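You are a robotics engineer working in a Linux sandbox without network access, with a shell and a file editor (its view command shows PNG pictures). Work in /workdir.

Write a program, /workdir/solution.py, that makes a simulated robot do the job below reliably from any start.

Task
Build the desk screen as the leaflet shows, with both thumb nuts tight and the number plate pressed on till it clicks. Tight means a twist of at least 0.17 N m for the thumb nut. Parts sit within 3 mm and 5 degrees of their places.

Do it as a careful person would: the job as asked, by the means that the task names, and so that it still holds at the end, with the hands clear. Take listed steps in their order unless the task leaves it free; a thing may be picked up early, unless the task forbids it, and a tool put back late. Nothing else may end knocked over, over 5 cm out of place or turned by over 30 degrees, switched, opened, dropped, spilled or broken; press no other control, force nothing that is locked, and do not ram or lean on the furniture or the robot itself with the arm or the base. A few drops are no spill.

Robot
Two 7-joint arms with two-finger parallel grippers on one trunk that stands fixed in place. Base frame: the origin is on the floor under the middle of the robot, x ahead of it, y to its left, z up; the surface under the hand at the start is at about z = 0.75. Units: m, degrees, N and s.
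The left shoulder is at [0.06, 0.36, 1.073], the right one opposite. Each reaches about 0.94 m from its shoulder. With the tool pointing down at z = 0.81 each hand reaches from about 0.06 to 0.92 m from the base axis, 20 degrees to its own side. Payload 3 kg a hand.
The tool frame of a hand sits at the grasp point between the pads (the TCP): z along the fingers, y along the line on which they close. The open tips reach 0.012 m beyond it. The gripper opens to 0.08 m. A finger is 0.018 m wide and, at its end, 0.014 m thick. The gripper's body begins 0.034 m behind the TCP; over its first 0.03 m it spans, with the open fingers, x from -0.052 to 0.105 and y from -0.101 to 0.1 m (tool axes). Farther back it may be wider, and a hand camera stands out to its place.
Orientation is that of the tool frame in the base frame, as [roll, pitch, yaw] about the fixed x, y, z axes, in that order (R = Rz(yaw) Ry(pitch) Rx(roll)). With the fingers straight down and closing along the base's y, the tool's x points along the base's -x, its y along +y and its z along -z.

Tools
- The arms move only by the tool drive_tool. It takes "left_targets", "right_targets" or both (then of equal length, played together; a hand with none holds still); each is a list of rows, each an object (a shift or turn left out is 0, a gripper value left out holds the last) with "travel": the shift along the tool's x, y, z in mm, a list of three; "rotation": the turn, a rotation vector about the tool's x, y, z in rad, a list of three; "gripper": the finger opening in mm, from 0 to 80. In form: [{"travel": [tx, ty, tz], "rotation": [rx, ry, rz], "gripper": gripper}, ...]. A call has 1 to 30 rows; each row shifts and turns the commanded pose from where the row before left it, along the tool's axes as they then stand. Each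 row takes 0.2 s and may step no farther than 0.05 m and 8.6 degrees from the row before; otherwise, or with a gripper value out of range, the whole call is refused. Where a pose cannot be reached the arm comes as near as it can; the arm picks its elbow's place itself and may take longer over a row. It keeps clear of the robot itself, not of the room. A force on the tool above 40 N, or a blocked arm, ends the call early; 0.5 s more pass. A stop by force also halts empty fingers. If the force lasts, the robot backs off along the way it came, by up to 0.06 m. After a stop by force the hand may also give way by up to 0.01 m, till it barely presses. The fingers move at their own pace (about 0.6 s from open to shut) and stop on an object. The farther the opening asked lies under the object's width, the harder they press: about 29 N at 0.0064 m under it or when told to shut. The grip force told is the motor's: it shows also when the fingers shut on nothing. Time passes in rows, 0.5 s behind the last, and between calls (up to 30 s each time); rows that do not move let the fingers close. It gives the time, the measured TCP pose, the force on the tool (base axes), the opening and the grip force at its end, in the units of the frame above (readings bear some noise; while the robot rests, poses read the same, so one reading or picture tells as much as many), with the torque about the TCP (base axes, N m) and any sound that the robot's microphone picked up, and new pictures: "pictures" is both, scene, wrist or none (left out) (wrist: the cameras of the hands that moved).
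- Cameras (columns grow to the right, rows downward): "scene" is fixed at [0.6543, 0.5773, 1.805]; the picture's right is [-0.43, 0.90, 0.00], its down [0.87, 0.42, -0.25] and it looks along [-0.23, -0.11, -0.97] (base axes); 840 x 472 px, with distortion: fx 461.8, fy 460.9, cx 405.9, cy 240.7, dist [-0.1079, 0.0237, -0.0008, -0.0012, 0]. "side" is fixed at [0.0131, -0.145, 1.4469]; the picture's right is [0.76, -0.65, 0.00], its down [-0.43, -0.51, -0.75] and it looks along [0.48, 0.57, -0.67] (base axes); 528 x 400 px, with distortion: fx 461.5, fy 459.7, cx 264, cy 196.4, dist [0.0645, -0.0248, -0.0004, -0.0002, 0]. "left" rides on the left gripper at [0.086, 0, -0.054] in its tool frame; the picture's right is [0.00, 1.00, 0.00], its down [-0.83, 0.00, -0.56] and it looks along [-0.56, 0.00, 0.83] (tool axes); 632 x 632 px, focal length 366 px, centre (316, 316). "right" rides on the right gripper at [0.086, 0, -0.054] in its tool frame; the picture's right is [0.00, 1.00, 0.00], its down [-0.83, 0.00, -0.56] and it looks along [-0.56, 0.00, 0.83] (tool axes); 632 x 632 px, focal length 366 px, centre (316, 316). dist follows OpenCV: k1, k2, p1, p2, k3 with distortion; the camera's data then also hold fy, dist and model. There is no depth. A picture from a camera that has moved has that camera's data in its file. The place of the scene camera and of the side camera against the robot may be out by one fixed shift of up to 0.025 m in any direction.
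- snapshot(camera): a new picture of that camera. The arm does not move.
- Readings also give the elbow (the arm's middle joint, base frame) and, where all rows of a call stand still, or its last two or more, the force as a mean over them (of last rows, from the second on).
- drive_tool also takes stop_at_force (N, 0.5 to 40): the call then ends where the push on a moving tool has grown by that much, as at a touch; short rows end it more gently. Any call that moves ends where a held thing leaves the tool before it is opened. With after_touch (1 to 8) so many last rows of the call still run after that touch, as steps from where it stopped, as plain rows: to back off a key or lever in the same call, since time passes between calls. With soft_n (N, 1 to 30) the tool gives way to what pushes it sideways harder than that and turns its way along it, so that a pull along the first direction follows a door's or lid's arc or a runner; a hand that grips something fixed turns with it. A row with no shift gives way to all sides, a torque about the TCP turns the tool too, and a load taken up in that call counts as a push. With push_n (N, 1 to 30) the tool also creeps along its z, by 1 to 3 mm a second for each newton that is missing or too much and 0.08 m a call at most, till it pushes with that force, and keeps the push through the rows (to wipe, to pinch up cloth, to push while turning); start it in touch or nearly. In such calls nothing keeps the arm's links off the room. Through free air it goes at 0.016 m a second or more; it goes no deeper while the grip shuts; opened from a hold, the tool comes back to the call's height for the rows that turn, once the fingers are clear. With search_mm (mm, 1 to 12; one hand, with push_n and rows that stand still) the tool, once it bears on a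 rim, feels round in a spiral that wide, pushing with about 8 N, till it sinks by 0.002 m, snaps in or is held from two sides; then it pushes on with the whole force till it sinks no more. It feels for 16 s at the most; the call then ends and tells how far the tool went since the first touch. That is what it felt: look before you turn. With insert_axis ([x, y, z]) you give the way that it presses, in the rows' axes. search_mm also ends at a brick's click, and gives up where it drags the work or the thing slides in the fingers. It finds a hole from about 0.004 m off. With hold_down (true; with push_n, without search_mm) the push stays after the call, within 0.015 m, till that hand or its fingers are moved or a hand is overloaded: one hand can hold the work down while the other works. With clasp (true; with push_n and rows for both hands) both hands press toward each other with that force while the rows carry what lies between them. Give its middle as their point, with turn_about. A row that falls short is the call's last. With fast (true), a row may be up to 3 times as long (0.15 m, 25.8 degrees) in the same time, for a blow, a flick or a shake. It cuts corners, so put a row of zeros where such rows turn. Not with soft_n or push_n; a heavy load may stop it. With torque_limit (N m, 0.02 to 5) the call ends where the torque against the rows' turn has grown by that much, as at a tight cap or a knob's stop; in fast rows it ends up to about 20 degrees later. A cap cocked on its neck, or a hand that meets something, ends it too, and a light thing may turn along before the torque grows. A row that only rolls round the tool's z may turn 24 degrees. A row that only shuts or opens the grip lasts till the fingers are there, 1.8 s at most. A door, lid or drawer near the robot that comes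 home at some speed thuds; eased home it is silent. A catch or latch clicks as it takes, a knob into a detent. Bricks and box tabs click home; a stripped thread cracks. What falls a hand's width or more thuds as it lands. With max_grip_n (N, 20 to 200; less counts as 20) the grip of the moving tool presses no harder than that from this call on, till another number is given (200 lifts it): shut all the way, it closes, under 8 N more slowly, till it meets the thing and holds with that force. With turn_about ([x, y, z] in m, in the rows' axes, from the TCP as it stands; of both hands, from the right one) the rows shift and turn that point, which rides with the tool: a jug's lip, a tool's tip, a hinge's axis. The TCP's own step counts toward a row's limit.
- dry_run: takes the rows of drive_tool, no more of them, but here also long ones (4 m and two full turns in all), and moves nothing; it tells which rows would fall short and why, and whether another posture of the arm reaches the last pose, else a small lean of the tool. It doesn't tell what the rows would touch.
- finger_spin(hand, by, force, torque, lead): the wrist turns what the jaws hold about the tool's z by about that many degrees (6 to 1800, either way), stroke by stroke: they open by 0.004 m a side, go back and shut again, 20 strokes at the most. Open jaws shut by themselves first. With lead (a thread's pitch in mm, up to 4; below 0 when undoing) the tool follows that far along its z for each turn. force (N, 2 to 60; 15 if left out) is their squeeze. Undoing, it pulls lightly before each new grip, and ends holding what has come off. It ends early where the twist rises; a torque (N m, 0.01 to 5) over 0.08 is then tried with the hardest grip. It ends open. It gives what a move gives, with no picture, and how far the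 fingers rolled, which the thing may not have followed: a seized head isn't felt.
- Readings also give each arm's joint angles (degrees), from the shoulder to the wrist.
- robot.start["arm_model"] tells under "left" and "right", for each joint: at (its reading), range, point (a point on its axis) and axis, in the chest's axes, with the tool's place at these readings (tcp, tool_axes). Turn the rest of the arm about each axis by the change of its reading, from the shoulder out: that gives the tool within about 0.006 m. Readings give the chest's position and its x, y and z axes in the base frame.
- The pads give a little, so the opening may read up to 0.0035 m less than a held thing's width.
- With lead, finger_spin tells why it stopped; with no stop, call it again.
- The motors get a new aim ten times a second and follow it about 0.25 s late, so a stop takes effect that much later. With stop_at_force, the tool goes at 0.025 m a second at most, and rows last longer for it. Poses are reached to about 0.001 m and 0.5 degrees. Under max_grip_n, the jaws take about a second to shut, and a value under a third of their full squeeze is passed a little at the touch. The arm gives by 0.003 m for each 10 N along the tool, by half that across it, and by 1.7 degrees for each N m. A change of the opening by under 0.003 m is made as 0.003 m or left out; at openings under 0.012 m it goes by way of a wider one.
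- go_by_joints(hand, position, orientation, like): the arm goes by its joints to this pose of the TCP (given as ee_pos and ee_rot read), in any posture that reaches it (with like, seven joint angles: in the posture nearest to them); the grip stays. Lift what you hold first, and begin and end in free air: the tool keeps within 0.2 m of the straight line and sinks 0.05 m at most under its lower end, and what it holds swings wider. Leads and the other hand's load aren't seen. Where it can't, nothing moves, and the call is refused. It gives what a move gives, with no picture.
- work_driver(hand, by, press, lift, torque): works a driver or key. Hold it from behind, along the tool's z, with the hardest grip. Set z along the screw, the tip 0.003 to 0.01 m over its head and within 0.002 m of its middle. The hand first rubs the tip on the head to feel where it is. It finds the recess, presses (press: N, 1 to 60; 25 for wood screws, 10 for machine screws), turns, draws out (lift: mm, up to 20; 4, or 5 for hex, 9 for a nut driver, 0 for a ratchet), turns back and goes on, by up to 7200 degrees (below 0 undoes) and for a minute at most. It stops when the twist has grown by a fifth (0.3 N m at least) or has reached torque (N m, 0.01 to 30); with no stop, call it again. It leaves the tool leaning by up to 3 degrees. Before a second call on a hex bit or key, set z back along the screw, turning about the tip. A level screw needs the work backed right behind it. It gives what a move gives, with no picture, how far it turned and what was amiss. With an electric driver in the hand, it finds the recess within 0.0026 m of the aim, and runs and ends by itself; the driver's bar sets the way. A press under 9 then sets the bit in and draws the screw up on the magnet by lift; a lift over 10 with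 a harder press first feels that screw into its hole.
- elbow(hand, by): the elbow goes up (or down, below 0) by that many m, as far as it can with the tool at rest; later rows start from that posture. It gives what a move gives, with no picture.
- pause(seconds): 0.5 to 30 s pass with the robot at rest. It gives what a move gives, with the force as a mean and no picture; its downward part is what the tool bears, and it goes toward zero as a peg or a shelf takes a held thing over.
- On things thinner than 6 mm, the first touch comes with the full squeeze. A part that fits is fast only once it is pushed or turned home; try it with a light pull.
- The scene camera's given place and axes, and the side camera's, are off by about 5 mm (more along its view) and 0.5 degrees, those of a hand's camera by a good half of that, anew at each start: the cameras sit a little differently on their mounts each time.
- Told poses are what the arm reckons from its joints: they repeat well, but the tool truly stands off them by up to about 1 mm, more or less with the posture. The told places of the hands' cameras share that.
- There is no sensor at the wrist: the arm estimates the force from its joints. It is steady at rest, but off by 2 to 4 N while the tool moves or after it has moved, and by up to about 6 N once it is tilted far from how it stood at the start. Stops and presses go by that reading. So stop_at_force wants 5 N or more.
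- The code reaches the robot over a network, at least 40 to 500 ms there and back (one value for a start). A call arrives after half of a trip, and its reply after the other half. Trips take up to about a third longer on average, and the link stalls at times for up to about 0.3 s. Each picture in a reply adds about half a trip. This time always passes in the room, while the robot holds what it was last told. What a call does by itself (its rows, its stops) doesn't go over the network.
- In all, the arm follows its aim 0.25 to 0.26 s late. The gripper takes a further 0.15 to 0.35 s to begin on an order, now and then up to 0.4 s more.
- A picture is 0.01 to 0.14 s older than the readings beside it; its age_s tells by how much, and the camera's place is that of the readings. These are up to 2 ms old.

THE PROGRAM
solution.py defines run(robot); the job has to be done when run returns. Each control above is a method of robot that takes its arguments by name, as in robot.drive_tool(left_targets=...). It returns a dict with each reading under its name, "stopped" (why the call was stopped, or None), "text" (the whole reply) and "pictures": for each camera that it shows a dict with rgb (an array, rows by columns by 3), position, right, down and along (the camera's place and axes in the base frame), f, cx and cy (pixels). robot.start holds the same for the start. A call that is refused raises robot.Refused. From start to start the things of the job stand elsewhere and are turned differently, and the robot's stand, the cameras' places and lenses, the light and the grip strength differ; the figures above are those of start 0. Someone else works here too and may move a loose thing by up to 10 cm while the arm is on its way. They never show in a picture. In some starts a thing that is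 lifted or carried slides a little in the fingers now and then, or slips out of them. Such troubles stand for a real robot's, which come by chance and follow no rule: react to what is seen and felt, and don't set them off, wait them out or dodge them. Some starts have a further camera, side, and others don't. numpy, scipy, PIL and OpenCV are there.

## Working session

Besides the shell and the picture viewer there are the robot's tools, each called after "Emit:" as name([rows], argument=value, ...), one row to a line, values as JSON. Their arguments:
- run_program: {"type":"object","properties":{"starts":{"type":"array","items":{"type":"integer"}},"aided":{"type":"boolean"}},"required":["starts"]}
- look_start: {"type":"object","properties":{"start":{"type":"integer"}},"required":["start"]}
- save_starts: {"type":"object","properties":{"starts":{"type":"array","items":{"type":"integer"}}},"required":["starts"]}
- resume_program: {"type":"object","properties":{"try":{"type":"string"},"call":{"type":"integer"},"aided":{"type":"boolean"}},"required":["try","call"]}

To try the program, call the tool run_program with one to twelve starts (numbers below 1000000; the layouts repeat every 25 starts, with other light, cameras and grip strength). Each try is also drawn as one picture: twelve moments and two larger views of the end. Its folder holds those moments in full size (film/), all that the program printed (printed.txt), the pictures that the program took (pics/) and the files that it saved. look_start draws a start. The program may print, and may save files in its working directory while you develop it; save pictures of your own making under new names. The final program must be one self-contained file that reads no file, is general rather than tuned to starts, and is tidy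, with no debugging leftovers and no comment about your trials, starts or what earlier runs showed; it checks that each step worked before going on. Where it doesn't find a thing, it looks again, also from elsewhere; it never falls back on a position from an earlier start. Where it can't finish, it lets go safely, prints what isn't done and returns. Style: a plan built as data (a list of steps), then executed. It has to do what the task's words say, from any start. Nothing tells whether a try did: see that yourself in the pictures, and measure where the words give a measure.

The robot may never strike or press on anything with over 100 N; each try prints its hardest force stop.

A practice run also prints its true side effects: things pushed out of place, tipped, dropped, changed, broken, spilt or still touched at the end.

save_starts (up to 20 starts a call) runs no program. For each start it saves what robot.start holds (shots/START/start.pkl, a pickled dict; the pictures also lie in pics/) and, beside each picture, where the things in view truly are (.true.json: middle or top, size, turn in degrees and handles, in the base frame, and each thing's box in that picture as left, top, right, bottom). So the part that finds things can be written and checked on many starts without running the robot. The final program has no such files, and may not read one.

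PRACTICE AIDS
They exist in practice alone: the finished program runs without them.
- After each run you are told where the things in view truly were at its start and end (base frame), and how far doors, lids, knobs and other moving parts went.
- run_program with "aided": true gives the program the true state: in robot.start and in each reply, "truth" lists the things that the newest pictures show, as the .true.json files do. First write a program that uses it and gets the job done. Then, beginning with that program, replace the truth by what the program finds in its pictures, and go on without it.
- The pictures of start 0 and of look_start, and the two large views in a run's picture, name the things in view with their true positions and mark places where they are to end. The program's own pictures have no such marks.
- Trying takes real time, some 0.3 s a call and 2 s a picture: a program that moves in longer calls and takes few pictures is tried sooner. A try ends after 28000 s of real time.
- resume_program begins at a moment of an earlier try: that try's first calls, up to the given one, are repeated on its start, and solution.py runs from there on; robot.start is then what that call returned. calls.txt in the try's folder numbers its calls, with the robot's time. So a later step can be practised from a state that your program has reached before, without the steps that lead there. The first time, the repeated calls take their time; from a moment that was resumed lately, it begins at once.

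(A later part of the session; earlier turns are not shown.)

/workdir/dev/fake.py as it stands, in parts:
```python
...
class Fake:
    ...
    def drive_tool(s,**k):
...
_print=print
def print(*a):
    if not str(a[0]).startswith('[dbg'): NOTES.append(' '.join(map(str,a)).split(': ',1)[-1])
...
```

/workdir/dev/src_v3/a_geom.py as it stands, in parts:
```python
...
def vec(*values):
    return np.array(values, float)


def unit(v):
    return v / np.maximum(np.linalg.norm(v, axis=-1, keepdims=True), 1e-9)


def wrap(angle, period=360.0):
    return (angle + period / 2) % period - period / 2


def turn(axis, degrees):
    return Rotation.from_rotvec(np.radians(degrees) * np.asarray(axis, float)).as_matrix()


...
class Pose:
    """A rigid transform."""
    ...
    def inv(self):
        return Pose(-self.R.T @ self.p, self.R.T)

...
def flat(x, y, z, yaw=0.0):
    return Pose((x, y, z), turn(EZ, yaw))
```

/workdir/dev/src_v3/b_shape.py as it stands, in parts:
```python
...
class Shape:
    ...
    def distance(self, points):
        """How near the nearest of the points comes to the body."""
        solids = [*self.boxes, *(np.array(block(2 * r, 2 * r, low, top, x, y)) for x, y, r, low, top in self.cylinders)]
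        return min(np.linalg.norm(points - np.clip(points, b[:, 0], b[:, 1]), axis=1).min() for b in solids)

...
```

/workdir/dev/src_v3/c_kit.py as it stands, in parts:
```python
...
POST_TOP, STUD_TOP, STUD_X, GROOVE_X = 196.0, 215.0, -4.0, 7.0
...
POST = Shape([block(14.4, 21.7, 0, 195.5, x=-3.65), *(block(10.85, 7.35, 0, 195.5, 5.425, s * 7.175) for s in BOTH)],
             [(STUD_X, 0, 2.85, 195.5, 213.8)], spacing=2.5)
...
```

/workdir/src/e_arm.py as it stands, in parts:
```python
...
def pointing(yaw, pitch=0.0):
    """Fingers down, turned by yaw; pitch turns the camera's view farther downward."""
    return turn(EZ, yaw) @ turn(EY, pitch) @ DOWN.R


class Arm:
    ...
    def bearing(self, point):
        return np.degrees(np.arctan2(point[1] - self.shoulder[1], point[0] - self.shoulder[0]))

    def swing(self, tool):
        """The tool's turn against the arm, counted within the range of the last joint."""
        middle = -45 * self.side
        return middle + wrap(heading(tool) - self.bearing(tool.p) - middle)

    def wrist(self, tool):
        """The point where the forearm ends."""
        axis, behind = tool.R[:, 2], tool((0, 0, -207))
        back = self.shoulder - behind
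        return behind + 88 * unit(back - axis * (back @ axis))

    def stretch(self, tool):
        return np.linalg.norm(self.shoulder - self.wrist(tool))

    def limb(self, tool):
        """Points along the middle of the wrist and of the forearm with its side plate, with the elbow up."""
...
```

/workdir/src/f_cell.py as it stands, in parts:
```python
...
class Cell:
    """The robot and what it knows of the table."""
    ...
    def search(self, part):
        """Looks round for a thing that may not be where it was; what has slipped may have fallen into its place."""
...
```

```bash
cd /workdir && grep -n -A10 "def limb" runs/023_start16/solution.py; grep -n "GIRTH" runs/023_start16/solution.py; grep -n -A12 "def limb" runs/025_start16/solution.py; grep -n "TRANSFER" runs/025_start16/log.txt; cat dev/hooks.py; cat runs/023_start16/printed.txt | tail -20
```

```text
703:    def limb(self, tool):
704-        """Points along the middle of the wrist and of the forearm with its side plate, with the elbow up."""
705-        wrist, stretch = self.wrist(tool), self.stretch(tool)
706-        back = (self.shoulder - wrist) / stretch
707-        left = unit(np.cross(back, EZ))
708-        rise = 12 + np.degrees(np.arccos(min(1.0, (stretch ** 2 + 393 ** 2 - 327 ** 2) / (2 * 393 * stretch))))
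709-        forearm = np.linspace(wrist, wrist + 240 * turn(left, rise) @ back, 13)
710-        return np.r_[np.linspace(tool((0, 0, -207)), wrist, 5), forearm, forearm - 70 * self.side * left]
711-
712-    def ease(self, tool):
713-        """Roughly how many mm a pose lies inside the arm's limits."""
645:    GIRTH = 62.0    # radius of the wrist and the forearm
727:        gaps = [shape.distance(pose.inv(limb)) - self.GIRTH for shape, pose in things if limb[:, 2].min() < self.CRUISE + 120]
704:    def limb(self, tool):
705-        """Points along the middle of the wrist and of the forearm with its side plate, with the elbow up."""
706-        wrist, stretch = self.wrist(tool), self.stretch(tool)
707-        back = (self.shoulder - wrist) / stretch
708-        left = unit(np.cross(back, EZ))
709-        rise = 12 + np.degrees(np.arccos(min(1.0, (stretch ** 2 + 393 ** 2 - 327 ** 2) / (2 * 393 * stretch))))
710-        forearm = np.linspace(wrist, wrist + 240 * turn(left, rise) @ back, 13)
711-        return np.r_[np.linspace(tool((0, 0, -207)), wrist, 5), forearm, forearm - 70 * self.side * left]
712-
713-    def ease(self, tool):
714-        """Roughly how many mm a pose lies inside the arm's limits."""
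715-        stretch = self.stretch(tool)
716-        return min(715 - stretch, stretch - 200, 2 * (156 - abs(self.swing(tool) + 45 * self.side)))
28:[  83.2 #21] TRANSFER first post right 45 place [150.  -0.  12.] grip [  0.   0. 186.] 0
65:[ 169.3 #49] TRANSFER second post right 45 place [-150.    0.   12.] grip [  0.   0. 186.] 0
102:[ 218.4 #66] TRANSFER pin board left 45 place [ 0.  0. 38.] grip [ 0.  0. 76.] 0
153:[ 306.4 #92] TRANSFER joining rail left 45 place [  0.    0.  132.5] grip [ 0.  0. 15.] 0
204:[ 387.4 #119] TRANSFER frosted pane left 45 place [  0.    0.  146.5] grip [ 0.  0. 35.] 0
255:[ 462.8 #143] TRANSFER top rail right 45 place [  0.   0. 208.] grip [ 0.   0.  13.5] 0
312:[ 550.6 #173] TRANSFER first thumb nut right 45 place [-154.    0.  218.] grip [ 0.  0. 16.] 0
362:[ 784.2 #199] TRANSFER second thumb nut right 45 place [154.  -0. 218.] grip [ 0.  0. 16.] 0
407:[ 992.9 #222] TRANSFER number plate left 45 place [  0.   0. 218.] grip [ 0.  0. 21.] 0


# ======== DEV HOOKS
import pickle, time
np.set_printoptions(precision=2, suppress=True, linewidth=220)
_print = print
def print(*a, **k):
    with open('log.txt', 'a') as f: _print(*a, file=f)
    if k.get('loud') or not str(a[0]).startswith('['): _print(*a)
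def restore(cell, run, last=999):
    import glob
    for f in sorted(glob.glob(f'/workdir/runs/{run}/v*.pkl'))[:last]:
        d = pickle.load(open(f, 'rb')); cell.arms[d['hand']].mount = Pose(*d['mount'])
    for k, (pose, floor, holder, fitted, board) in d['state'].items():
        p = cell.parts[k]; p.pose = None if pose is None else Pose(*pose); p.floor = floor; p.holder = cell.arms.get(holder); p.fitted = fitted; p.board = board
        if p.holder: p.holder.held = p
    for arm in cell.arms.values(): arm.calibrated = True; arm.view()
DEV = {'n': 0, 'cell': None, 'save': True}
def clock(): return f"[{DEV['cell'].reading['clock']:6.1f} #{DEV.get('calls',0)}]" if DEV['cell'] else ''
def fmt(p): return f'{p.p} y{p.yaw:.2f} t{p.tilt:.2f}'
def _wrap(obj, name, after):
    orig = getattr(obj, name) if not isinstance(obj, dict) else obj[name]
    def f(*a, **k):
        r = orig(*a, **k); after(r, *a, **k); return r
    if isinstance(obj, dict): obj[name] = f
    else: setattr(obj, name, f)
def _init(r, self, robot):
    DEV['cell'] = self
_wrap(Cell, '__init__', _init)
def _note(r, self, reply):
    DEV['calls'] = DEV.get('calls', 0) + 1
    extra = [l for l in reply['text'].split('\n') if not l.startswith(('left_', 'right_', 'chest', 'clock', 'left joints', 'right joints', 'truth'))]
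    if extra: print(clock(), 'TEXT', ' | '.join(extra)[:420], *[(h[0], self.arms[h].pose.p, self.arms[h].force) for h in HANDS if self.arms[h].held])
    if reply.get('truth'):
        for o in reply['truth']:
            if 'size' not in o: continue
            old = DEV.setdefault('truth', {}).setdefault(o['name'], [])
            c = np.array(o['centre']) * 1000
            if not any(np.linalg.norm(c - x) < 2.5 for x in old):
                old.append(c)
                if DEV['calls'] > 1: print(clock(), 'truth', o['name'], c, o['yaw'], o['tilt'])
_wrap(Cell, 'note', _note)
def _view(r, self):
    DEV['n'] += 1; r.id = DEV['n']
    c = self.cell
    state = {n: (None if p.pose is None else (p.pose.p, p.pose.R), p.floor, p.holder.hand if p.holder else None, p.fitted, p.board) for n, p in c.parts.items()}
    pic = c.reading.get('pictures', {}).get(self.hand)
    if pic is not None and DEV['save']:
        cv2.imwrite(f'v{r.id:03d}.png', pic['rgb'][:, :, ::-1])
        pickle.dump({'pic': {k: v for k, v in pic.items() if k != 'rgb'}, 'hand': self.hand, 'tools': {h: (t.p, t.R) for h, t in r.tools.items()}, 'opening': r.opening, 'mount': (self.mount.p, self.mount.R), 'state': state, 'truth': c.reading.get('truth')}, open(f'v{r.id:03d}.pkl', 'wb'))
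_wrap(Arm, 'view', _view)
_locate = locate
def locate(views, part, others, *a, **k):
    was = part.pose; r = _locate(views, part, others, *a, **k)
    print(clock(), 'locate', part.name, 'HELD' if part.holder else '', [v.id for v in views], f'q{r:.2f}', 'moved', part.pose.step_from(was, pivot_of(part)), fmt(part.pose))
    return r
_wrap(Cell, 'weigh_board', lambda r, self, view, board, guess: print(clock(), 'weigh', board.name, view.id, f'q{r:.2f}', fmt(board.pose)))
_wrap(Cell, 'calibrate', lambda r, self, arm: None if getattr(arm, 'said', 0) or setattr(arm, 'said', 1) else print(clock(), 'calibrated', arm.hand, arm.mount.step_from(CAMERA)))
_wrap(Arm, 'grip', lambda r, self, opening: print(clock(), 'grip', opening, self.opening, self.cell.reading[self.hand + '_finger_force'], self.force))
_wrap(Arm, 'feel', lambda r, self, goal, *a, **k: print(clock(), 'feel', r, 'miss', self.pose.minus(goal), 'F', self.force, 'T', self.cell.reading[self.hand + '_ft_torque'], 'q', np.round(self.cell.reading[self.hand + '_joint angles']).astype(int)))
_wrap(Arm, 'settle', lambda r, self, goal, points, *a, **k: print(clock(), 'settle', (self.pose(points) - goal(points)).ravel()))
_trouble = Trouble.__init__
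def _tr(self, *a): print(clock(), 'TROUBLE', type(self).__name__, *a); _trouble(self, *a)
Trouble.__init__ = _tr

_wrap(globals(), 'best_transfer', lambda r, cell, part: print(clock(), 'TRANSFER', part.name, r.arm.hand, round(r.ease), 'place', r.place.p, 'grip', r.grip.p, round(180 - r.grip.tilt)))
_wrap(globals(), 'lower', lambda r, cell, arm, *a: print(clock(), 'LOWERED', arm.held.name, (arm.pose @ arm.held.pose).step_from(r), arm.force))
_wrap(globals(), 'carry_out', lambda r, cell, step: print(clock(), 'STEP', step.what, r, cell.retries))
_wrap(Arm, 'twist', lambda r, self, *a, **k: print(clock(), 'twist', a, k, r and r[:70], round(heading(self.pose), 1), np.round(self.cell.reading[self.hand + '_joint angles']).astype(int)))
The desk screen is built.
```

```bash
cd /workdir && cat dev/rp.py dev/t3.py dev/fake.py; sed -n 1,14p runs/019_start9/log.txt | cut -c1-220
```

```text
"""offline replay helpers: load(run, n) -> view, parts"""
import sys,pickle,glob,copy
for f in 'a_geom b_shape c_kit d_vision'.split(): exec(open(f'/workdir/src/{f}.py').read())
np.set_printoptions(precision=2,suppress=True,linewidth=200)
class A:
    def __init__(s,h): s.hand=h; s.mount=CAMERA
def rdir(run): return glob.glob(f'/workdir/runs/{int(run):03d}_*')[0] if str(run).isdigit() else run
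def load(run,n,state_from=None):
    d=pickle.load(open(f'{rdir(run)}/v{n:03d}.pkl','rb'))
    pic=dict(d['pic']); pic['rgb']=cv2.imread(f'{rdir(run)}/v{n:03d}.png')[:,:,::-1]
    arms={h:A(h) for h in HANDS}; a=arms[d['hand']]; a.mount=Pose(*d['mount'])
    v=View(pic,a,{h:Pose(*t) for h,t in d['tools'].items()},d['opening']); v.id=n; v.truth=d['truth']
    st=d['state'] if state_from is None else pickle.load(open(f'{rdir(run)}/v{state_from:03d}.pkl','rb'))['state']
    parts=new_kit()
    for k,(pose,floor,holder,fitted,board) in st.items():
        p=parts[k]; p.pose=None if pose is None else Pose(*pose); p.floor=floor; p.holder=arms.get(holder); p.fitted=fitted; p.board=board
    return v,parts
def draw(v,parts,names=None,centre=None,size=632,sc=1,label=''):
    known=[p for p in parts.values() if p.pose is not None]
    im=v.image[:,:,::-1]
    if centre is None: c=np.array([316,316.])
    elif len(centre)==3: c=v.pixels(v.camera().inv(np.array([centre],float)))[0]
    else: c=np.array(centre,float)
    c=np.rint(c).astype(int); o=c-size//2
    im=cv2.copyMakeBorder(im,1000,1000,1000,1000,0)[o[1]+1000:o[1]+1000+size,o[0]+1000:o[0]+1000+size]
    im=np.clip(im*235/max(1,np.percentile(im,99.5)),0,255).astype(np.uint8)
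    im=cv2.resize(im,None,fx=sc,fy=sc,interpolation=cv2.INTER_CUBIC)
    for p in known:
        if names is not None and p.name not in names: continue
        O=Outline(v,p,known)
        if len(O)==0: continue
        off,cl=O.match(2.5)
        for px,f,k in zip(O.pixels,off,cl):
            q=((px-o+0.5)*sc-0.5)*16
            cv2.circle(im,(int(q[0]),int(q[1])),20,(0,255,0) if (k>0.3 and abs(f)<1) else (0,0,255),-1,cv2.LINE_AA,4)
    im=im[::-1,::-1].copy()
    cv2.putText(im,f'{v.id} {label}',(4,16),0,0.5,(0,255,255),1)
    return im
def save(ims,cols,out='/workdir/dev/m.png'):
    ims=list(ims)
    H=max(i.shape[0] for i in ims);W=max(i.shape[1] for i in ims)
    ims=[cv2.copyMakeBorder(i,0,H-i.shape[0],0,W-i.shape[1],0) for i in ims]
    while len(ims)%cols: ims.append(ims[0]*0)
    cv2.imwrite(out,np.vstack([np.hstack(ims[i:i+cols]) for i in range(0,len(ims),cols)]))
from rp import *
ims=[]
R='/workdir/runs/020_start36'
for n in (19,20,29):
    v,parts=load(R,n,n+1); p=parts['second post']; c=v.place_of(p)((0,0,90))
    ims.append(draw(v,parts,[],c,210,2,'raw'))
    ims.append(draw(v,parts,['second post'],c,210,2,'fit'))
save(ims[::2]+ims[1::2],3)
"""offline kinematic run of the whole plan on synthetic layouts: fake.py seed..."""
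import sys,pickle,json,time,glob,os
for f in sorted(glob.glob('/workdir/src/*.py')): exec(open(f).read())
np.set_printoptions(precision=0,suppress=True,linewidth=200)
def truth(s):
    T={}
    for f in glob.glob(f'/workdir/shots/{s}/pics/*.true.json'):
        for o in json.load(open(f))['things']: T[o['name']]=o
    c=lambda n:np.array(T[n]['centre'][:2])*1000
    K=new_kit(); n=[n for n in ('pin board','joining rail','frosted pane') if n in T][0]
    return [flat(*c('fittings board'),TABLE,T['top rail']['yaw']),flat(*c(n),TABLE,T[n]['yaw'])@flat(*-K[n].home.p[:2],0),flat(*c('screen foot'),TABLE,T['screen foot']['yaw'])]
L=[truth(s) for s in range(25)]
def layout(seed):
    if seed<25: return seed,L[seed]
    r=np.random.default_rng(seed); i=int(r.integers(25)); side=L[i][1].p[1]>600
    same=[k for k in range(25) if k!=9 and (L[k][1].p[1]>600)==side] if i!=9 else [9]
    while True:
        ps=[L[r.choice(same)][k].nudged(vec(*r.normal(0,12,2),0,0,0,r.normal(0,4))) for k in range(3)]
        ps[2]=flat(*ps[2].p,r.uniform(-180,180) if r.random()<0.6 else ps[2].yaw)
        if all(gap(FOOT,ps[2],s,p)>10 for s,p in zip((FITTINGS_BOARD,PANEL_STAND),ps)): return i,ps
class Fake:
    class Refused(Exception): pass
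    def __init__(s,i):
        s.start=pickle.load(open(f'/workdir/shots/{i}/start.pkl','rb')); s.r=dict(s.start)
        s.pose={h:Pose(1000*np.array(s.r[h+'_ee_pos']),Rotation.from_euler('xyz',s.r[h+'_ee_rot'],degrees=True).as_matrix()) for h in HANDS}
        s.low={}; s.rows=0
    def worst(s,k,v):
        if v<s.low.get(k,(1e9,))[0]: s.low[k]=(v,s.step)
    def reply(s,**k):
        for h,p in s.pose.items():
            s.r[h+'_ee_pos']=p.p/1000; s.r[h+'_ee_rot']=Rotation.from_matrix(p.R).as_euler('xyz',degrees=True)
            a=s.cell.arms[h]; w=a.wrist(p); s.r[h+'_elbow']=(w+393*unit(a.limb(p)[17]-w))/1000
        return {**s.r,'stopped':None,**k}
    def drive_tool(s,**k):
        h=[h for h in HANDS if h+'_targets' in k][0]; a=s.cell.arms[h]; rows=k[h+'_targets']
        for n,row in enumerate(rows):
            st=np.r_[row.get('travel',[0,0,0]),np.degrees(row.get('rotation',[0,0,0]))]
            if np.linalg.norm(st[:3])>50 or (np.linalg.norm(st[3:])>8.6 and np.abs(st[:5]).max()>0): raise s.Refused(f'row {st}')
            s.pose[h]=s.pose[h].stepped(st); s.rows+=1
            if 'gripper' in row:
                near=min(s.cell.known(),key=lambda p:1e9 if not p.width else 0 if p.holder is a else np.linalg.norm(p.pose((0,0,p.grasp))-s.pose[h].p))
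                s.r[h+'_grip_width']=(row['gripper'] or near.width)/1000
            if 'push_n' not in k and 'torque_limit' not in k: s.worst('ease',a.ease(s.pose[h]))
            if n%3==0 and np.linalg.norm(st[:2])>4 and not (a.held and a.held.shape is FOOT): s.worst('room',a.room(s.pose[h],1000*s.r[h+'_grip_width']))
            if k.get('stop_at_force')==5 and s.pose[h].p[2]<TABLE+218+16+6: return s.reply(stopped='force')
        if k.get('push_n')==4: s.pose[h]=s.pose[h].raised(-0.7)
        if 'torque_limit' in k: return s.reply(stopped='torque')
        return s.reply(heard='click' if k.get('push_n',0)>20 else None)
    def snapshot(s,camera): return s.reply()
    def finger_spin(s,**k): return s.reply(stopped='twist')
def slide(*a,**k): pass
def refine(*a,**k): pass
def support(*a,**k): return 0.9
def locate(*a,**k): return 0.9
def _v(self):
    v=self.last_view=copy.copy(V0); v.arm,v.tools,v.opening=self,{h:a.pose for h,a in self.cell.arms.items()},self.opening
    return v
Arm.view=_v
def _search(self,part): self.overview(part.pose.p); part.strayed=False
Cell.search=_search
_lo=Cell.lookout
def lookout(self,arm,part,spots):
    r=_lo(self,arm,part,spots)
    if r is None: NOTES.append('unwatched '+part.name)
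    return r
Cell.lookout=lookout
_va=Cell.vantage
def vantage(self,arm,yaws,part,spots):
    r=_va(self,arm,yaws,part,spots); self.robot.worst('sight',100*self.in_sight(arm,r,part,spots)); return r
Cell.vantage=vantage
_fs=best_foot_shift
def best_foot_shift(cell):
    r=_fs(cell)
    if r: NOTES.append(f'shift{len(cell.carried_by(cell.foot))} {r.place.minus(cell.foot.pose)[[0,1,5]]}')
    return r
_print=print
def print(*a):
    if not str(a[0]).startswith('[dbg'): NOTES.append(' '.join(map(str,a)).split(': ',1)[-1])
def play(seed):
    global V0,NOTES
    NOTES=[]; t=time.time()
    i,ps=layout(seed); robot=Fake(i); cell=robot.cell=Cell(robot); robot.step='start'
    V0=View(robot.start['pictures']['left'])
    cell.lay_out(cell.boards[0],ps[0]); cell.lay_out(cell.boards[1],ps[1]); cell.foot.pose=ps[2]; cell.middle=(ps[0].p+ps[1].p)/2
    for a in cell.arms.values(): a.view(); a.glide(a.between(a.aim,a.aim.raised(max(0,TABLE+340-a.aim.p[2]))))
    robot.low={}; ok=True
    for n,step in enumerate(PLAN):
        if n==0: continue
        robot.step=f'{n}'
        if not carry_out(cell,Step(step.what,step.job,step.part,2)): ok=False; break
    _print(seed,'OK  ' if ok else f'FAIL@{n}',f'L{i}',ps[2].p[:2],round(ps[2].yaw),' '.join(f'{k}{v:.0f}@{w}' for k,(v,w) in sorted(robot.low.items())),'|',' ; '.join(dict.fromkeys(NOTES)),f'{time.time()-t:.0f}s',flush=True)
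    return cell
if __name__=='__main__':
    for seed in map(int,sys.argv[1:]): play(seed)
start [746.3 -41.4 775.3] -31.4 aim [746.3 -41.4 775.3] [-11.4  -7.5   8.2] 36.0 [0.82, -0.53, -0.13] [22. 61.  4. 68. -5. 52. 58.] [('screen fo', [0.747, -0.042, 0.769], -31.0, 0), ('grooved p', [0.597, -0.111, 0.862], 
None
lifted [747.1 -40.3 789.6] -31.4 aim [746.3 -41.4 789.3] [ -1.5   1.1 -19.1] 36.0 [-0.03, -0.14, 0.02] [22. 59.  4. 68. -4. 53. 58.] [('screen fo', [0.748, -0.041, 0.784], -31.0, 0), ('grooved p', [0.597, -0.111, 0.862],
[  82.1 #2] truth screen foot [736. -40. 784.] -37.0 0
None
move [735.3 -39.8 789.8] -37.4 aim [734.63 -41.4  789.3 ] [  0.3  -0.9 -20.4] 36.0 [0.06, -0.03, 0.0] [23. 57.  3. 72. -3. 51. 64.] [('screen fo', [0.737, -0.041, 0.783], -38.0, 0), ('grooved p', [0.597, -0.111, 0.862], 
[  83.6 #3] truth screen foot [714. -42. 783.] -49.0 0
None
move [713.4 -41.1 789. ] -49.1 aim [712.97 -41.4  789.3 ] [ -0.7  -0.8 -21.1] 36.0 [-0.12, -0.05, 0.19] [25. 53.  1. 80. -1. 47. 76.] [('screen fo', [0.714, -0.041, 0.784], -49.0, 0), ('grooved p', [0.597, -0.111, 0.862]
[  85.2 #4] truth screen foot [706. -41. 769.] -55.0 0
None
move [704.1 -38.7 796.2] -55.1 aim [701.3 -41.4 789.3] [ 0.7 -0.5  3.7] 36.0 [-0.04, 0.05, 0.46] [27. 51. -0. 83.  0. 46. 82.] [('screen fo', [0.706, -0.041, 0.769], -55.0, 0), ('grooved p', [0.596, -0.112, 0.862], -139.
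[  87.7 #5] TEXT the right wrist leant on something, up to 8 N
None
```

```bash
cd /workdir && cat > dev/x4.py <<'E'
import sys; sys.argv=['x']
exec(open('/workdir/dev/fake.py').read().split("if __name__")[0])
np.set_printoptions(precision=1,suppress=True)
robot=Fake(16); cell=robot.cell=Cell(robot)
m=robot.start['arm_model']; _print(m['left'])
def fk(hand,q):
    a=m[hand]; J=a['joints'] if 'joints' in a else a
    T=Pose(); out=[]
    for j,qq in zip(J,q):
        p=1000*np.array(j['point'])+vec(0,0,1073); ax=np.array(j['axis'])
        out.append((T(p),T.R@ax))
        T=T@Pose(p)@Pose(R=turn(ax,qq-j['at']))@Pose(-p)
    return out,T(1000*np.array(a['tcp'])+vec(0,0,1073))
o,t=fk('left',[22,23,-15,139,18,19,2])
for x in o:_print(x)
_print(t)
arm=cell.arms['left']
tool=Pose((538.7,319.9,787.4),pointing(10.45))
_print(arm.limb(tool))
post=flat(502.99,202.52,762.4,-69.14)
_print(POST.distance(post.inv(arm.limb(tool)))-62)
E
python3 dev/x4.py
```

```text
{'at': [19.62, -7.96, 5.5, 132.6, 0.92, 55.33, 24.57], 'range': [[-164.0, 164.0], [-99.0, 99.0], [-164.0, 164.0], [6.0, 174.0], [-164.0, 164.0], [-33.0, 179.0], [-209.0, 119.0]], 'point': [[0.06, 0.36, 0.0], [0.06, 0.36, 0.0], [0.0188, 0.3747, 0.313], [0.0927, 0.3399, 0.3243], [0.4222, 0.1881, 0.1738], [0.4222, 0.1881, 0.1738], [0.5022, 0.1515, 0.0668]], 'axis': [[0.0, 0.0, -1.0], [0.3357, 0.942, 0.0], [0.1305, -0.0465, -0.9904], [0.4236, 0.9058, 0.0133], [-0.7482, 0.3416, 0.5688], [0.4153, 0.9097, 0.0], [-0.0001, 0.0, 1.0]], 'slides': [False, False, False, False, False, False, False], 'tcp': [0.5022, 0.1515, -0.0332], 'tool_axes': [[-1.0, -0.0005, -0.0001], [-0.0005, 1.0, 0.0], [0.0001, 0.0, -1.0]]}Traceback (most recent call last):
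  File "/workdir/dev/x4.py", line 14, in <module>
    o,t=fk('left',[22,23,-15,139,18,19,2])
        ~~^^^^^^^^^^^^^^^^^^^^^^^^^^^^^^^^
  File "/workdir/dev/x4.py", line 10, in fk
    p=1000*np.array(j['point'])+vec(0,0,1073); ax=np.array(j['axis'])
                    ~^^^^^^^^^
TypeError: string indices must be integers, not 'str'
```

View /workdir/runs/023_start16/film/06_304s.png

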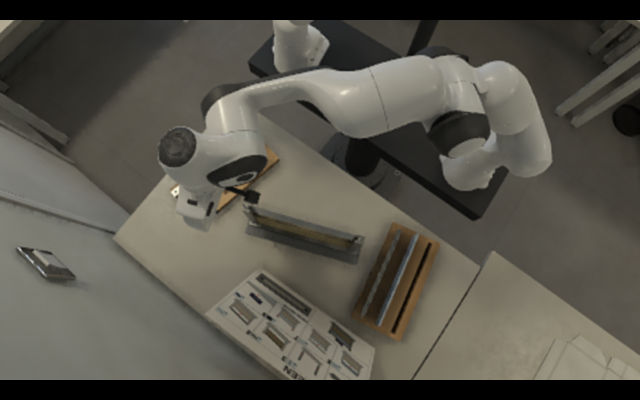

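```bash
cd /workdir && cat > dev/x4.py <<'E'
import sys; sys.argv=['x']
exec(open('/workdir/dev/fake.py').read().split("if __name__")[0])
np.set_printoptions(precision=2,suppress=True)
robot=Fake(16); cell=robot.cell=Cell(robot)
m=robot.start['arm_model']; _print(m['right'])
def fk(hand,q):
    a=m[hand]
    T=Pose(); out=[]
    for p,ax,at,qq in zip(a['point'],a['axis'],a['at'],q):
        p=1000*np.array(p)+vec(0,0,1073); ax=unit(np.array(ax))
        out.append((T(p),T.R@ax))
        T=T@Pose(p)@Pose(R=turn(ax,qq-at))@Pose(-p)
    return out,T(1000*np.array(a['tcp'])+vec(0,0,1073))
o,t=fk('left',[22,23,-15,139,18,19,2])
for x in o:_print(x)
_print(t)
arm=cell.arms['left']
tool=Pose((538.7,319.9,787.4),pointing(10.45))
_print(arm.limb(tool))
post=flat(502.99,202.52,762.4,-69.14)
_print(POST.distance(post.inv(arm.limb(tool)))-62)
w=o[5][0]; y=-o[5][1]; z=-o[4][1]; x=np.cross(y,z)
L5=Pose(w,np.c_[x,y,z]); _print('stud top in link5',L5.inv(post((STUD_X,0,214))), 'corners',L5.inv(post([(a,b,195.5) for a in (-11,11) for b in (-11,11)])))
E
python3 dev/x4.py; ls runs/025_start16/film runs/023_start22/film
```

```text
{'at': [-1.86, -4.87, 0.4, 124.48, -0.07, 60.45, -1.34], 'range': [[-164.0, 164.0], [-99.0, 99.0], [-164.0, 164.0], [6.0, 174.0], [-164.0, 164.0], [-33.0, 179.0], [-209.0, 119.0]], 'point': [[0.06, -0.36, 0.0], [0.06, -0.36, 0.0], [0.0332, -0.3591, 0.3149], [0.1153, -0.3612, 0.3219], [0.4899, -0.3709, 0.2039], [0.4899, -0.3709, 0.2039], [0.5777, -0.3732, 0.0968]], 'axis': [[0.0, 0.0, 1.0], [0.0325, 0.9995, 0.0], [-0.0849, 0.0028, 0.9964], [0.0256, 0.9997, -0.0006], [0.8692, -0.0225, -0.494], [0.025, 0.9997, -0.0016], [-0.0011, -0.0016, -1.0]], 'slides': [False, False, False, False, False, False, False], 'tcp': [0.5776, -0.3734, -0.0032], 'tool_axes': [[-1.0, 0.0015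, 0.0011], [0.0015, 1.0, -0.0016], [-0.0011, -0.0016, -1.0]]}
(array([  60.,  360., 1073.]), array([ 0.,  0., -1.]))
(array([  60.,  360., 1073.]), array([0.37, 0.93, 0.  ]))
(array([ 174.53,  313.76, 1363.91]), array([-0.36,  0.15, -0.92]))
(array([ 250.47,  306.03, 1332.72]), array([0.14, 0.98, 0.1 ]))
(array([454.68, 311.34, 997.26]), array([-0.33, -0.05,  0.94]))
(array([454.68, 311.34, 997.26]), array([-0.15,  0.99, -0.  ]))
(array([542.67, 324.75, 891.12]), array([-0.01,  0.  ,  1.  ]))
[543.66 324.65 791.12]
[[ 538.7   319.9   994.4 ]
 [ 516.78  321.74  994.4 ]
 [ 494.85  323.57  994.4 ]
 [ 472.93  325.41  994.4 ]
 [ 451.01  327.25  994.4 ]
 [ 451.01  327.25  994.4 ]
 [ 444.85  327.76 1013.42]
 [ 438.7   328.28 1032.44]
 [ 432.54  328.79 1051.47]
 [ 426.39  329.31 1070.49]
 [ 420.23  329.82 1089.51]
 [ 414.08  330.34 1108.53]
 [ 407.92  330.85 1127.56]
 [ 401.77  331.37 1146.58]
 [ 395.61  331.89 1165.6 ]
 [ 389.46  332.4  1184.62]
 [ 383.3   332.92 1203.65]
 [ 377.15  333.43 1222.67]
 [ 445.16  257.49  994.4 ]
 [ 439.01  258.01 1013.42]
 [ 432.85  258.52 1032.44]
 [ 426.7   259.04 1051.47]
 [ 420.54  259.55 1070.49]
 [ 414.39  260.07 1089.51]
 [ 408.23  260.58 1108.53]
 [ 402.08  261.1  1127.56]
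 [ 395.93  261.61 1146.58]
 [ 389.77  262.13 1165.6 ]
 [ 383.62  262.65 1184.62]
 [ 377.46  263.16 1203.65]
 [ 371.31  263.68 1222.67]]
12.62988166946171
stud top in link5 [ 21.29 111.01  30.  ] corners [[  3.59 106.4   43.33]
 [ 23.87 101.83  50.52]
 [  7.87 127.92  44.91]
 [ 28.16 123.35  52.1 ]]
runs/023_start22/film:
00_0s.png
01_36s.png
02_80s.png
03_105s.png
04_151s.png
05_191s.png
06_269s.png
07_334s.png
08_468s.png
09_643s.png
10_918s.png
11_1016s.png

runs/025_start16/film:
00_0s.png
01_50s.png
02_74s.png
03_124s.png
04_155s.png
05_234s.png
06_302s.png
07_435s.png
08_539s.png
09_817s.png
10_987s.png
11_1098s.png
```

```bash
cd /workdir && cat > dev/x5.py <<'E'
import sys,re; sys.argv=['x']
exec(open('/workdir/dev/fake.py').read().split("if __name__")[0])
np.set_printoptions(precision=1,suppress=True)
robot=Fake(16); cell=robot.cell=Cell(robot)
m=robot.start['arm_model']
def fk(hand,q):
    a=m[hand]
    T=Pose(); out=[]
    for p,ax,at,qq in zip(a['point'],a['axis'],a['at'],q):
        p=1000*np.array(p)+vec(0,0,1073); ax=unit(np.array(ax))
        out.append((T(p),T.R@ax))
        T=T@Pose(p)@Pose(R=turn(ax,qq-at))@Pose(-p)
    return out,T@Pose(1000*np.array(a['tcp'])+vec(0,0,1073),np.array(a['tool_axes']).T)
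rows=[]
for f in sorted(glob.glob('/workdir/runs/02[135]_*/log.txt')):
    hand=None; last=None
    for l in open(f):
        k=re.search(r'TRANSFER (.*) (left|right) ',l)
        if k: hand=k.group(2); part=k.group(1); first=True
        if ' STEP ' in l: hand=None
        k=re.search(r' feel .* q \[(.*)\]',l)
        if k and hand and first:
            first=False
            q=list(map(float,k.group(1).split())); o,t=fk(hand,q); arm=cell.arms[hand]
            w=o[5][0]; wm=arm.wrist(t); b=t((0,0,-207))
            sk=wrap(np.degrees(np.arctan2(*(w-b)[1::-1])-np.arctan2(*(wm-b)[1::-1])))*arm.side
            rows.append((arm.side*arm.bearing(t.p),arm.stretch(t),arm.side*arm.swing(t),sk,*q))
R=np.array(rows); _print(len(R)); 
for r in R[np.argsort(R[:,1])][::4]: _print(r)
_print(np.percentile(R[:,3],[0,1,5,50,95,99,100]))
X=np.c_[np.ones(len(R)),R[:,0],R[:,1]-500,R[:,2]]
c=np.linalg.lstsq(X,R[:,3],rcond=None)[0]; _print(c*100,(R[:,3]-X@c).std(),R[:,3].std())
E
python3 dev/x5.py
```

```text
215
[ -26.9  231.1   40.3   49.4  142.    76.  -105.   164.    72.    80.    -9. ]
[ -21.   348.5  -73.2   53.1  107.    69.   -74.   142.    89.    63.  -126. ]
[  7.1 351.    2.8   8.6  17.   11.  -22.  149.   12.   21.   -6. ]
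[  0.5 362.5   9.9   5.1   8.   18.   -7.  147.    7.   15.    5. ]
[ -5.7 368.1 -11.   -3.    2.   19.    3.  146.   -4.   15.   -8. ]
[ 10.3 377.2   8.   10.   14.   15.  -22.  144.   14.   23.   -2. ]
[-10.9 382.8   9.9  -8.8   1.   21.    8.  143.  -12.   16.   19. ]
[-27.3 388.8  22.6  46.1  93.   44.  -58.  136.   69.   40.  -24. ]
[  3.1 393.3  14.6   8.7  10.   21.  -11.  141.   12.   18.    6. ]
[-11.  399.6 -22.9  -0.7  11.   22.    0.  140.   -1.   18.  -22. ]
[ -3.  406.6  20.6  14.4  22.   24.  -16.  138.   20.   20.    6. ]
[-25.6 409.   21.8  -7.3  15.   23.    9.  138.  -10.   20.   29. ]
[-11.5 415.9  78.4  48.2 -96.  -61.  112.  130.   79.   56.   30. ]
[-18.4 434.5  14.8  40.9  77.   45.  -54.  128.   62.   40.  -26. ]
[ 35.1 439.4 -35.9  -5.8 -42.   26.    6.  132.   -8.   22.  -30. ]
[-18.  439.9 -78.7  -0.8  12.    6.    6.  132.   -1.   42.  -78. ]
[  3.7 441.6  -7.2 -14.2 -24.   27.   18.  131.  -20.   24.    7. ]
[-25.6 448.1 -72.9 -10.   12.   28.   12.  130.  -14.   24.  -63. ]
[-28.5 450.  -83.8 -16.9   4.   29.   22.  129.  -24.   26.  -67. ]
[-15.1 458.3  14.1  -7.8   5.   28.    9.  128.  -11.   24.   22. ]
[-14.2 463.8 -62.4   3.5  32.   10.  -18.  127.    5.   43.  -66. ]
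[ 38.6 466.8 -39.3 -11.2 -54.   29.   14.  126.  -16.   26.  -28. ]
[-12.7 468.6  75.9   2.8  16.   29.   -3.  126.    4.   25.   73. ]
[-11.4 470.6  31.9  22.   42.   34.  -28.  124.   32.   29.   10. ]
[  6.6 477.    0.3   8.2   8.   26.  -14.  124.   12.   31.   -8. ]
[-31.8 478.5   8.9  39.   87.   51.  -54.  119.   62.   45.  -30. ]
[ -7.7 482.2  78.5  -5.6   0.   31.    7.  123.   -8.   26.   84. ]
[-24.5 487.  -65.9  -4.9   5.   14.   20.  122.   -7.   45.  -61. ]
[-33.5 489.5  48.9  37.1  86.   50.  -52.  117.   59.   44.   12. ]
[-22.5 491.4  16.5  -5.6  15.   32.    7.  121.   -8.   28.   22. ]
[ 36.7 492.7 -24.5  28.9   4.   42.  -39.  118.   44.   36.  -53. ]
[ -5.5 500.3  17.9  -6.2  -3.   33.    8.  119.   -9.   28.   24. ]
[ 44.  500.9 -43.6   1.3 -42.   28.   -2.  119.    2.   33.  -45. ]
[ 43.  503.2 -42.4  20.7 -14.   37.  -28.  117.   31.   33.  -63. ]
[ -3.4 504.5  10.4   7.4  14.   34.  -10.  118.   11.   29.    3. ]
[-18.7 509.7  17.9  -2.1  12.   17.    7.  117.   -3.   47.   20. ]
[  40.5  513.1  -27.2  -30.4   96.   -46.  -136.   113.   -48.    42.     3. ]
[-21.9 517.7 -72.7  -6.8   0.   19.   23.  115.  -10.   48.  -66. ]
[-32.4 526.1  28.  -18.4   7.   40.   25.  112.  -28.   34.   46. ]
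[ 45.3 527.2 -21.8  16.2 -18.   35.  -28.  112.   25.   39.  -38. ]
[ 45.  535.3 -32.5  16.7 -17.   37.  -29.  110.   26.   40.  -49. ]
[-18.  535.4  68.1  -0.   17.   20.    1.  111.    0.   49.   68. ]
[-19.8 542.2 -77.8  -9.8  -6.   24.   28.  109.  -15.   50.  -68. ]
[ -15.   543.7 -160.    -0.    15.    22.     0.   109.     0.    50.  -160. ]
[-16.5 551.7   6.1  -1.9  11.   23.    6.  107.   -3.   50.    8. ]
[ -11.3  556.1  -18.9   32.1 -124.   -56.   130.   102.    56.    50.   -51. ]
[-25.5 571.4 -67.1 -15.3   4.   45.   23.  101.  -25.   40.  -52. ]
[-22.2 577.5  -0.6  -8.6   2.   30.   23.  100.  -14.   53.    8. ]
[-20.8 593.2  16.4  -0.6  19.   30.    2.   96.   -1.   54.   17. ]
[-54.4 613.5  42.9   1.7  56.   48.   -2.   90.    3.   42.   41. ]
[-18.9 622.9  12.2  -3.9  10.   36.   11.   87.   -7.   58.   16. ]
[-52.6 637.4 -80.1  -6.9  44.   53.   11.   82.  -13.   47.  -73. ]
[-45.6 664.5  -2.1   0.9  47.   57.   -2.   72.    2.   51.   -3. ]
[-14.2 677.7 -10.5  -4.2   8.   62.    9.   66.   -9.   45.   -7. ]
[-33.7 -30.2 -15.5  -2.   36.2  49.2  53.1]
[317.5   7.6  -3.2   2.6] 15.89280614873045 16.299578388408985
```

```bash
cd /workdir && sed -n 88,98p runs/023_start16/calls.txt | cut -c1-160; cat > solution.py <<'E'
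import numpy as np
def run(robot):
    r = robot.start
    def show(t, r):
        print(t, r['clock'], r['left_ee_pos'], r['left_ee_rot'], r['left_joint angles'], r['left_elbow'], r['left_force'], r.get('stopped'))
        print('   ', [l for l in r['text'].split('\n') if not l.startswith(('left_', 'right_', 'chest', 'clock'))])
    show('start', r)
    show('up', robot.drive_tool(left_targets=[{'travel': [0, 0, -15]}] * 3 + [{}] * 2))
    show('elbow', robot.elbow(hand='left', by=0.3))
    show('elbow2', robot.elbow(hand='left', by=0.1))
    show('down', robot.drive_tool(left_targets=[{'travel': [0, 0, 15]}] * 3 + [{}] * 2))
    for k in range(3):
        show('wait', robot.drive_tool(left_targets=[{}] * 10))
    show('down', robot.drive_tool(left_targets=[{'travel': [0, 0, 3]}] * 12 + [{}] * 2, stop_at_force=8))
E
```

```text
88 303.8 s drive_tool
89 308.4 s drive_tool
90 313.2 s drive_tool
91 320.8 s drive_tool
92 322.9 s drive_tool
93 326.0 s drive_tool
94 327.4 s drive_tool
95 330.1 s drive_tool
96 331.6 s drive_tool
97 338.2 s drive_tool
98 344.7 s drive_tool
```

Emit:
resume_program(try="023_start16", call=92)

```text
start 16: the program ran to its end; ended at 340 s after 8 calls; force stops 0; side effects: screen post0 is still touched; picture: runs/026_start16/film.png
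truly, at the start (base frame, m): screen foot middle [0.555, 0.062, 0.769], turned 86.0 degrees; grooved post middle [0.588, -0.224, 0.862], turned -101.0 degrees; grooved post middle [0.667, -0.239, 0.862], turned -11.0 degrees; pin board middle [0.49, 0.418, 0.804], turned 10.0 degrees; joining rail middle [0.509, 0.315, 0.782], turned 10.0 degrees; frosted pane middle [0.5, 0.364, 0.787], turned 10.0 degrees; top rail middle [0.54, -0.317, 0.777], turned -11.0 degrees; thumb nut middle [0.529, -0.267, 0.779], turned -101.0 degrees; thumb nut middle [0.618, -0.284, 0.78], turned -101.0 degrees; number plate middle [0.476, -0.202, 0.792], turned -11.0 degrees; fittings board middle [0.55, -0.263, 0.761], turned -101.0 degrees; panel stand middle [0.499, 0.369, 0.761], turned -80.0 degrees; screen leaflet middle [0.804, 0.225, 0.883], turned -88.0 degrees; light switch rocker middle [0.935, -0.25, 1.193], turned to 7.0 degrees (shut -7.0, open 7.0)
truly, at the end (base frame, m): screen foot middle [0.556, 0.061, 0.769], turned 111.0 degrees; grooved post middle [0.506, 0.202, 0.87], turned -70.0 degrees; grooved post middle [0.61, -0.079, 0.87], turned 110.0 degrees; pin board middle [0.558, 0.061, 0.838], turned -70.0 degrees; joining rail middle [0.509, 0.315, 0.782], turned 10.0 degrees; frosted pane middle [0.5, 0.364, 0.787], turned 10.0 degrees; top rail middle [0.54, -0.317, 0.777], turned -11.0 degrees; thumb nut middle [0.529, -0.267, 0.779], turned -101.0 degrees; thumb nut middle [0.618, -0.284, 0.78], turned -101.0 degrees; number plate middle [0.476, -0.202, 0.792], turned -11.0 degrees; panel stand middle [0.499, 0.369, 0.761], turned -80.0 degrees; screen leaflet middle [0.804, 0.225, 0.883], turned -88.0 degrees
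truly, parts that move: light switch rocker turns from -7 (shut) to 7 (open) degrees: 7 at the start, 7 to 7 on the way, 7 at the end
start 322.9 [0.5396, 0.32, 0.8232] [179.8, 0.3, -169.5] [25.7, 17.6, -18.9, 140.6, 13.6, 23.1, 5.7] [0.2251, 0.31, 1.3511] [0.9, 0.9, 1.0] None
    ["left joints allow a turn about the tool's z of: [270.0, -150.0]"]
up 324.6 [0.5394, 0.3197, 0.8684] [179.8, 0.3, -169.5] [27.9, 10.4, -22.1, 141.3, 7.5, 29.0, 10.1] [0.1911, 0.3259, 1.3701] [1.1, 0.2, -0.3] None
    ["left joints allow a turn about the tool's z of: [230.0, -140.0]"]
elbow 325.5 [0.5394, 0.3198, 0.8683] [179.8, 0.3, -169.5] [27.9, 10.4, -22.1, 141.3, 7.5, 29.0, 10.1] [0.1918, 0.3262, 1.37] [1.0, 0.2, 0.0] None
    ['left hand out of reach, approached as far as the arm can: row 1']
elbow2 326.5 [0.5394, 0.3197, 0.8683] [179.8, 0.3, -169.5] [27.9, 10.4, -22.1, 141.3, 7.5, 29.0, 10.1] [0.1918, 0.3262, 1.37] [1.0, -0.1, -0.3] None
    ['left hand out of reach, approached as far as the arm can: row 1']
down 328.1 [0.5399, 0.3198, 0.8236] [179.8, 0.3, -169.5] [25.5, 17.5, -18.6, 140.6, 13.4, 23.1, 5.9] [0.2242, 0.311, 1.3508] [0.8, 0.2, 0.7] None
    ["left joints allow a turn about the tool's z of: [270.0, -150.0]"]
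wait 330.7 [0.5399, 0.3198, 0.8237] [179.8, 0.3, -169.5] [25.5, 17.5, -18.6, 140.6, 13.4, 23.1, 5.9] [0.2242, 0.311, 1.3508] [0.7, 0.2, 0.5] None
    ["left joints allow a turn about the tool's z of: [270.0, -150.0]"]
wait 333.4 [0.5399, 0.3198, 0.8237] [179.8, 0.3, -169.5] [25.5, 17.5, -18.6, 140.6, 13.4, 23.1, 5.9] [0.2242, 0.311, 1.3508] [0.7, 0.2, 0.6] None
    ["left joints allow a turn about the tool's z of: [270.0, -150.0]"]
wait 336.0 [0.5399, 0.3198, 0.8237] [179.8, 0.3, -169.5] [25.5, 17.5, -18.6, 140.6, 13.4, 23.1, 5.9] [0.2242, 0.311, 1.3508] [0.5, 0.2, 0.6] None
    ["left joints allow a turn about the tool's z of: [270.0, -150.0]"]
down 339.5 [0.5399, 0.3209, 0.7882] [179.8, 0.4, -169.4] [22.5, 23.2, -14.9, 139.3, 17.5, 18.7, 2.8] [0.251, 0.3041, 1.332] [0.6, 0.1, 1.1] None
    ["left joints allow a turn about the tool's z of: [270.0, -150.0]", 'the left forearm leant on something, up to 15 N']
```

```bash
cd /workdir && grep -n -E "q \[ *(93 +44|142 +76|-96 +-61|107 +69)" runs/02[135]_*/log.txt | cut -c1-200 | head; grep -n "LOWERED number plate" runs/02[135]_*/log.txt | cut -c1-170
```

```text
runs/021_start26/log.txt:276:[ 455.5 #144] feel False miss [-0.13  0.21  0.14  0.11  0.19  0.16] F [-1.   0.5 -0.4] T [0.05, -0.2, 0.16] q [ 93  44 -58 136  69  40 -24]
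runs/021_start26/log.txt:381:[ 738.3 #191] feel False miss [-0.28 -0.06 -0.19 -0.21 -0.08 -0.08] F [ 0.7 -0.8 -0.7] T [0.15, -0.18, 0.21] q [ 107   69  -74  142   89   63 -126]
runs/021_start32/log.txt:431:[ 637.1 #192] feel False miss [-0.6  -0.2  -0.2   0.02 -0.1  -0.  ] F [-0.9 -1.8 -2.8] T [0.14, -0.05, -0.13] q [ 142   76 -105  164   72   80   -9]
runs/025_start12/log.txt:357:[ 751.9 #192] feel False miss [-0.29 -0.18  0.74  0.04 -0.09  0.13] F [-0.8  0.1 -3. ] T [-0.14, -0.14, 0.07] q [-96 -61 112 130  79  56  30]
runs/021_start26/log.txt:505:[1052.2 #245] LOWERED number plate [ 0.78  0.22  1.26 -0.02 -0.24  0.07] [-0.1 -1.5  0.9]
runs/021_start27/log.txt:445:[1015.0 #223] LOWERED number plate [-0.44  0.26  1.39 -0.01  0.09 -0.02] [-0.3  1.3  0.1]
runs/021_start34/log.txt:486:[1158.8 #252] LOWERED number plate [-0.04  0.54  2.    0.03  0.17  0.12] [-0.4  1.5  1. ]
runs/021_start36/log.txt:459:[1044.1 #234] LOWERED number plate [-0.19  0.05  1.76 -0.17  0.04  0.09] [-0.7  0.1  1. ]
runs/021_start37/log.txt:459:[1053.7 #235] LOWERED number plate [ 0.12  0.13  1.43 -0.12  0.04  0.03] [ 0.1 -0.8  0.2]
runs/021_start38/log.txt:488:[1074.5 #236] LOWERED number plate [ 0.73  0.49  2.02  0.11 -0.1  -0.04] [-0.6  2.9  1.5]
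runs/021_start9/log.txt:467:[1102.7 #248] LOWERED number plate [ 0.68  0.71  1.75 -0.04 -0.01 -0.14] [ 0.6 -0.9  0.1]
runs/023_start15/log.txt:398:[1111.6 #241] LOWERED number plate [ 0.3  -0.41  1.51  0.13 -0.11  0.04] [ 0.7 -0.3  2.4]
runs/023_start16/log.txt:401:[1044.2 #234] LOWERED number plate [  0.4    0.19 -11.74   0.02  -0.84   0.19] [1.3 0.6 0.2]
runs/023_start19/log.txt:410:[ 982.8 #230] LOWERED number plate [ 0.44  0.49  1.5   0.04  0.2  -0.01] [-0.2 -0.7 -1.3]
runs/023_start20/log.txt:375:[1039.1 #226] LOWERED number plate [0.93 0.06 1.11 0.14 0.11 0.34] [-0.7 -1.8  1.7]
runs/023_start21/log.txt:408:[1055.6 #245] LOWERED number plate [-0.26 -0.09 -8.47 -0.04  0.42  0.07] [0.6 1.7 2.5]
runs/023_start22/log.txt:385:[ 991.8 #226] LOWERED number plate [ 0.51  0.24  1.63  0.   -0.17  0.07] [ 0.2 -0.8  1.5]
runs/023_start23/log.txt:391:[ 984.0 #223] LOWERED number plate [ 0.22 -0.39  1.68 -0.05  0.15  0.01] [-1.2  1.4 -0.3]
runs/023_start24/log.txt:453:[1179.4 #274] LOWERED number plate [-0.47 -0.05  2.18 -0.11  0.14  0.03] [ 2.4  1.7 -1.1]
runs/025_start12/log.txt:449:[1020.6 #232] LOWERED number plate [ 0.77  0.45  1.82  0.03 -0.01 -0.07] [ 0.1  0.8 -0.7]
runs/025_start15/log.txt:482:[1177.5 #251] LOWERED number plate [ 0.2  -0.46  1.44  0.05  0.05 -0.19] [ 0.  -0.1  1.9]
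runs/025_start16/log.txt:466:[1072.8 #247] LOWERED number plate [ 0.25 -0.19  1.92 -0.02 -0.44  0.1 ] [1.  0.4 2.9]
runs/025_start17/log.txt:506:[1117.5 #254] LOWERED number plate [-0.49 -0.19  1.85  0.06  0.32 -0.  ] [-1.7 -3.1  1.1]
runs/025_start18/log.txt:476:[1062.6 #243] LOWERED number plate [-0.17  0.03  1.89 -0.14 -0.26 -0.01] [0.9 2.8 0. ]
runs/025_start20/log.txt:462:[1091.3 #239] LOWERED number plate [-2.25  0.32  0.24  0.12 -0.12 -0.12] [-0.6 -0.9  3. ]
```

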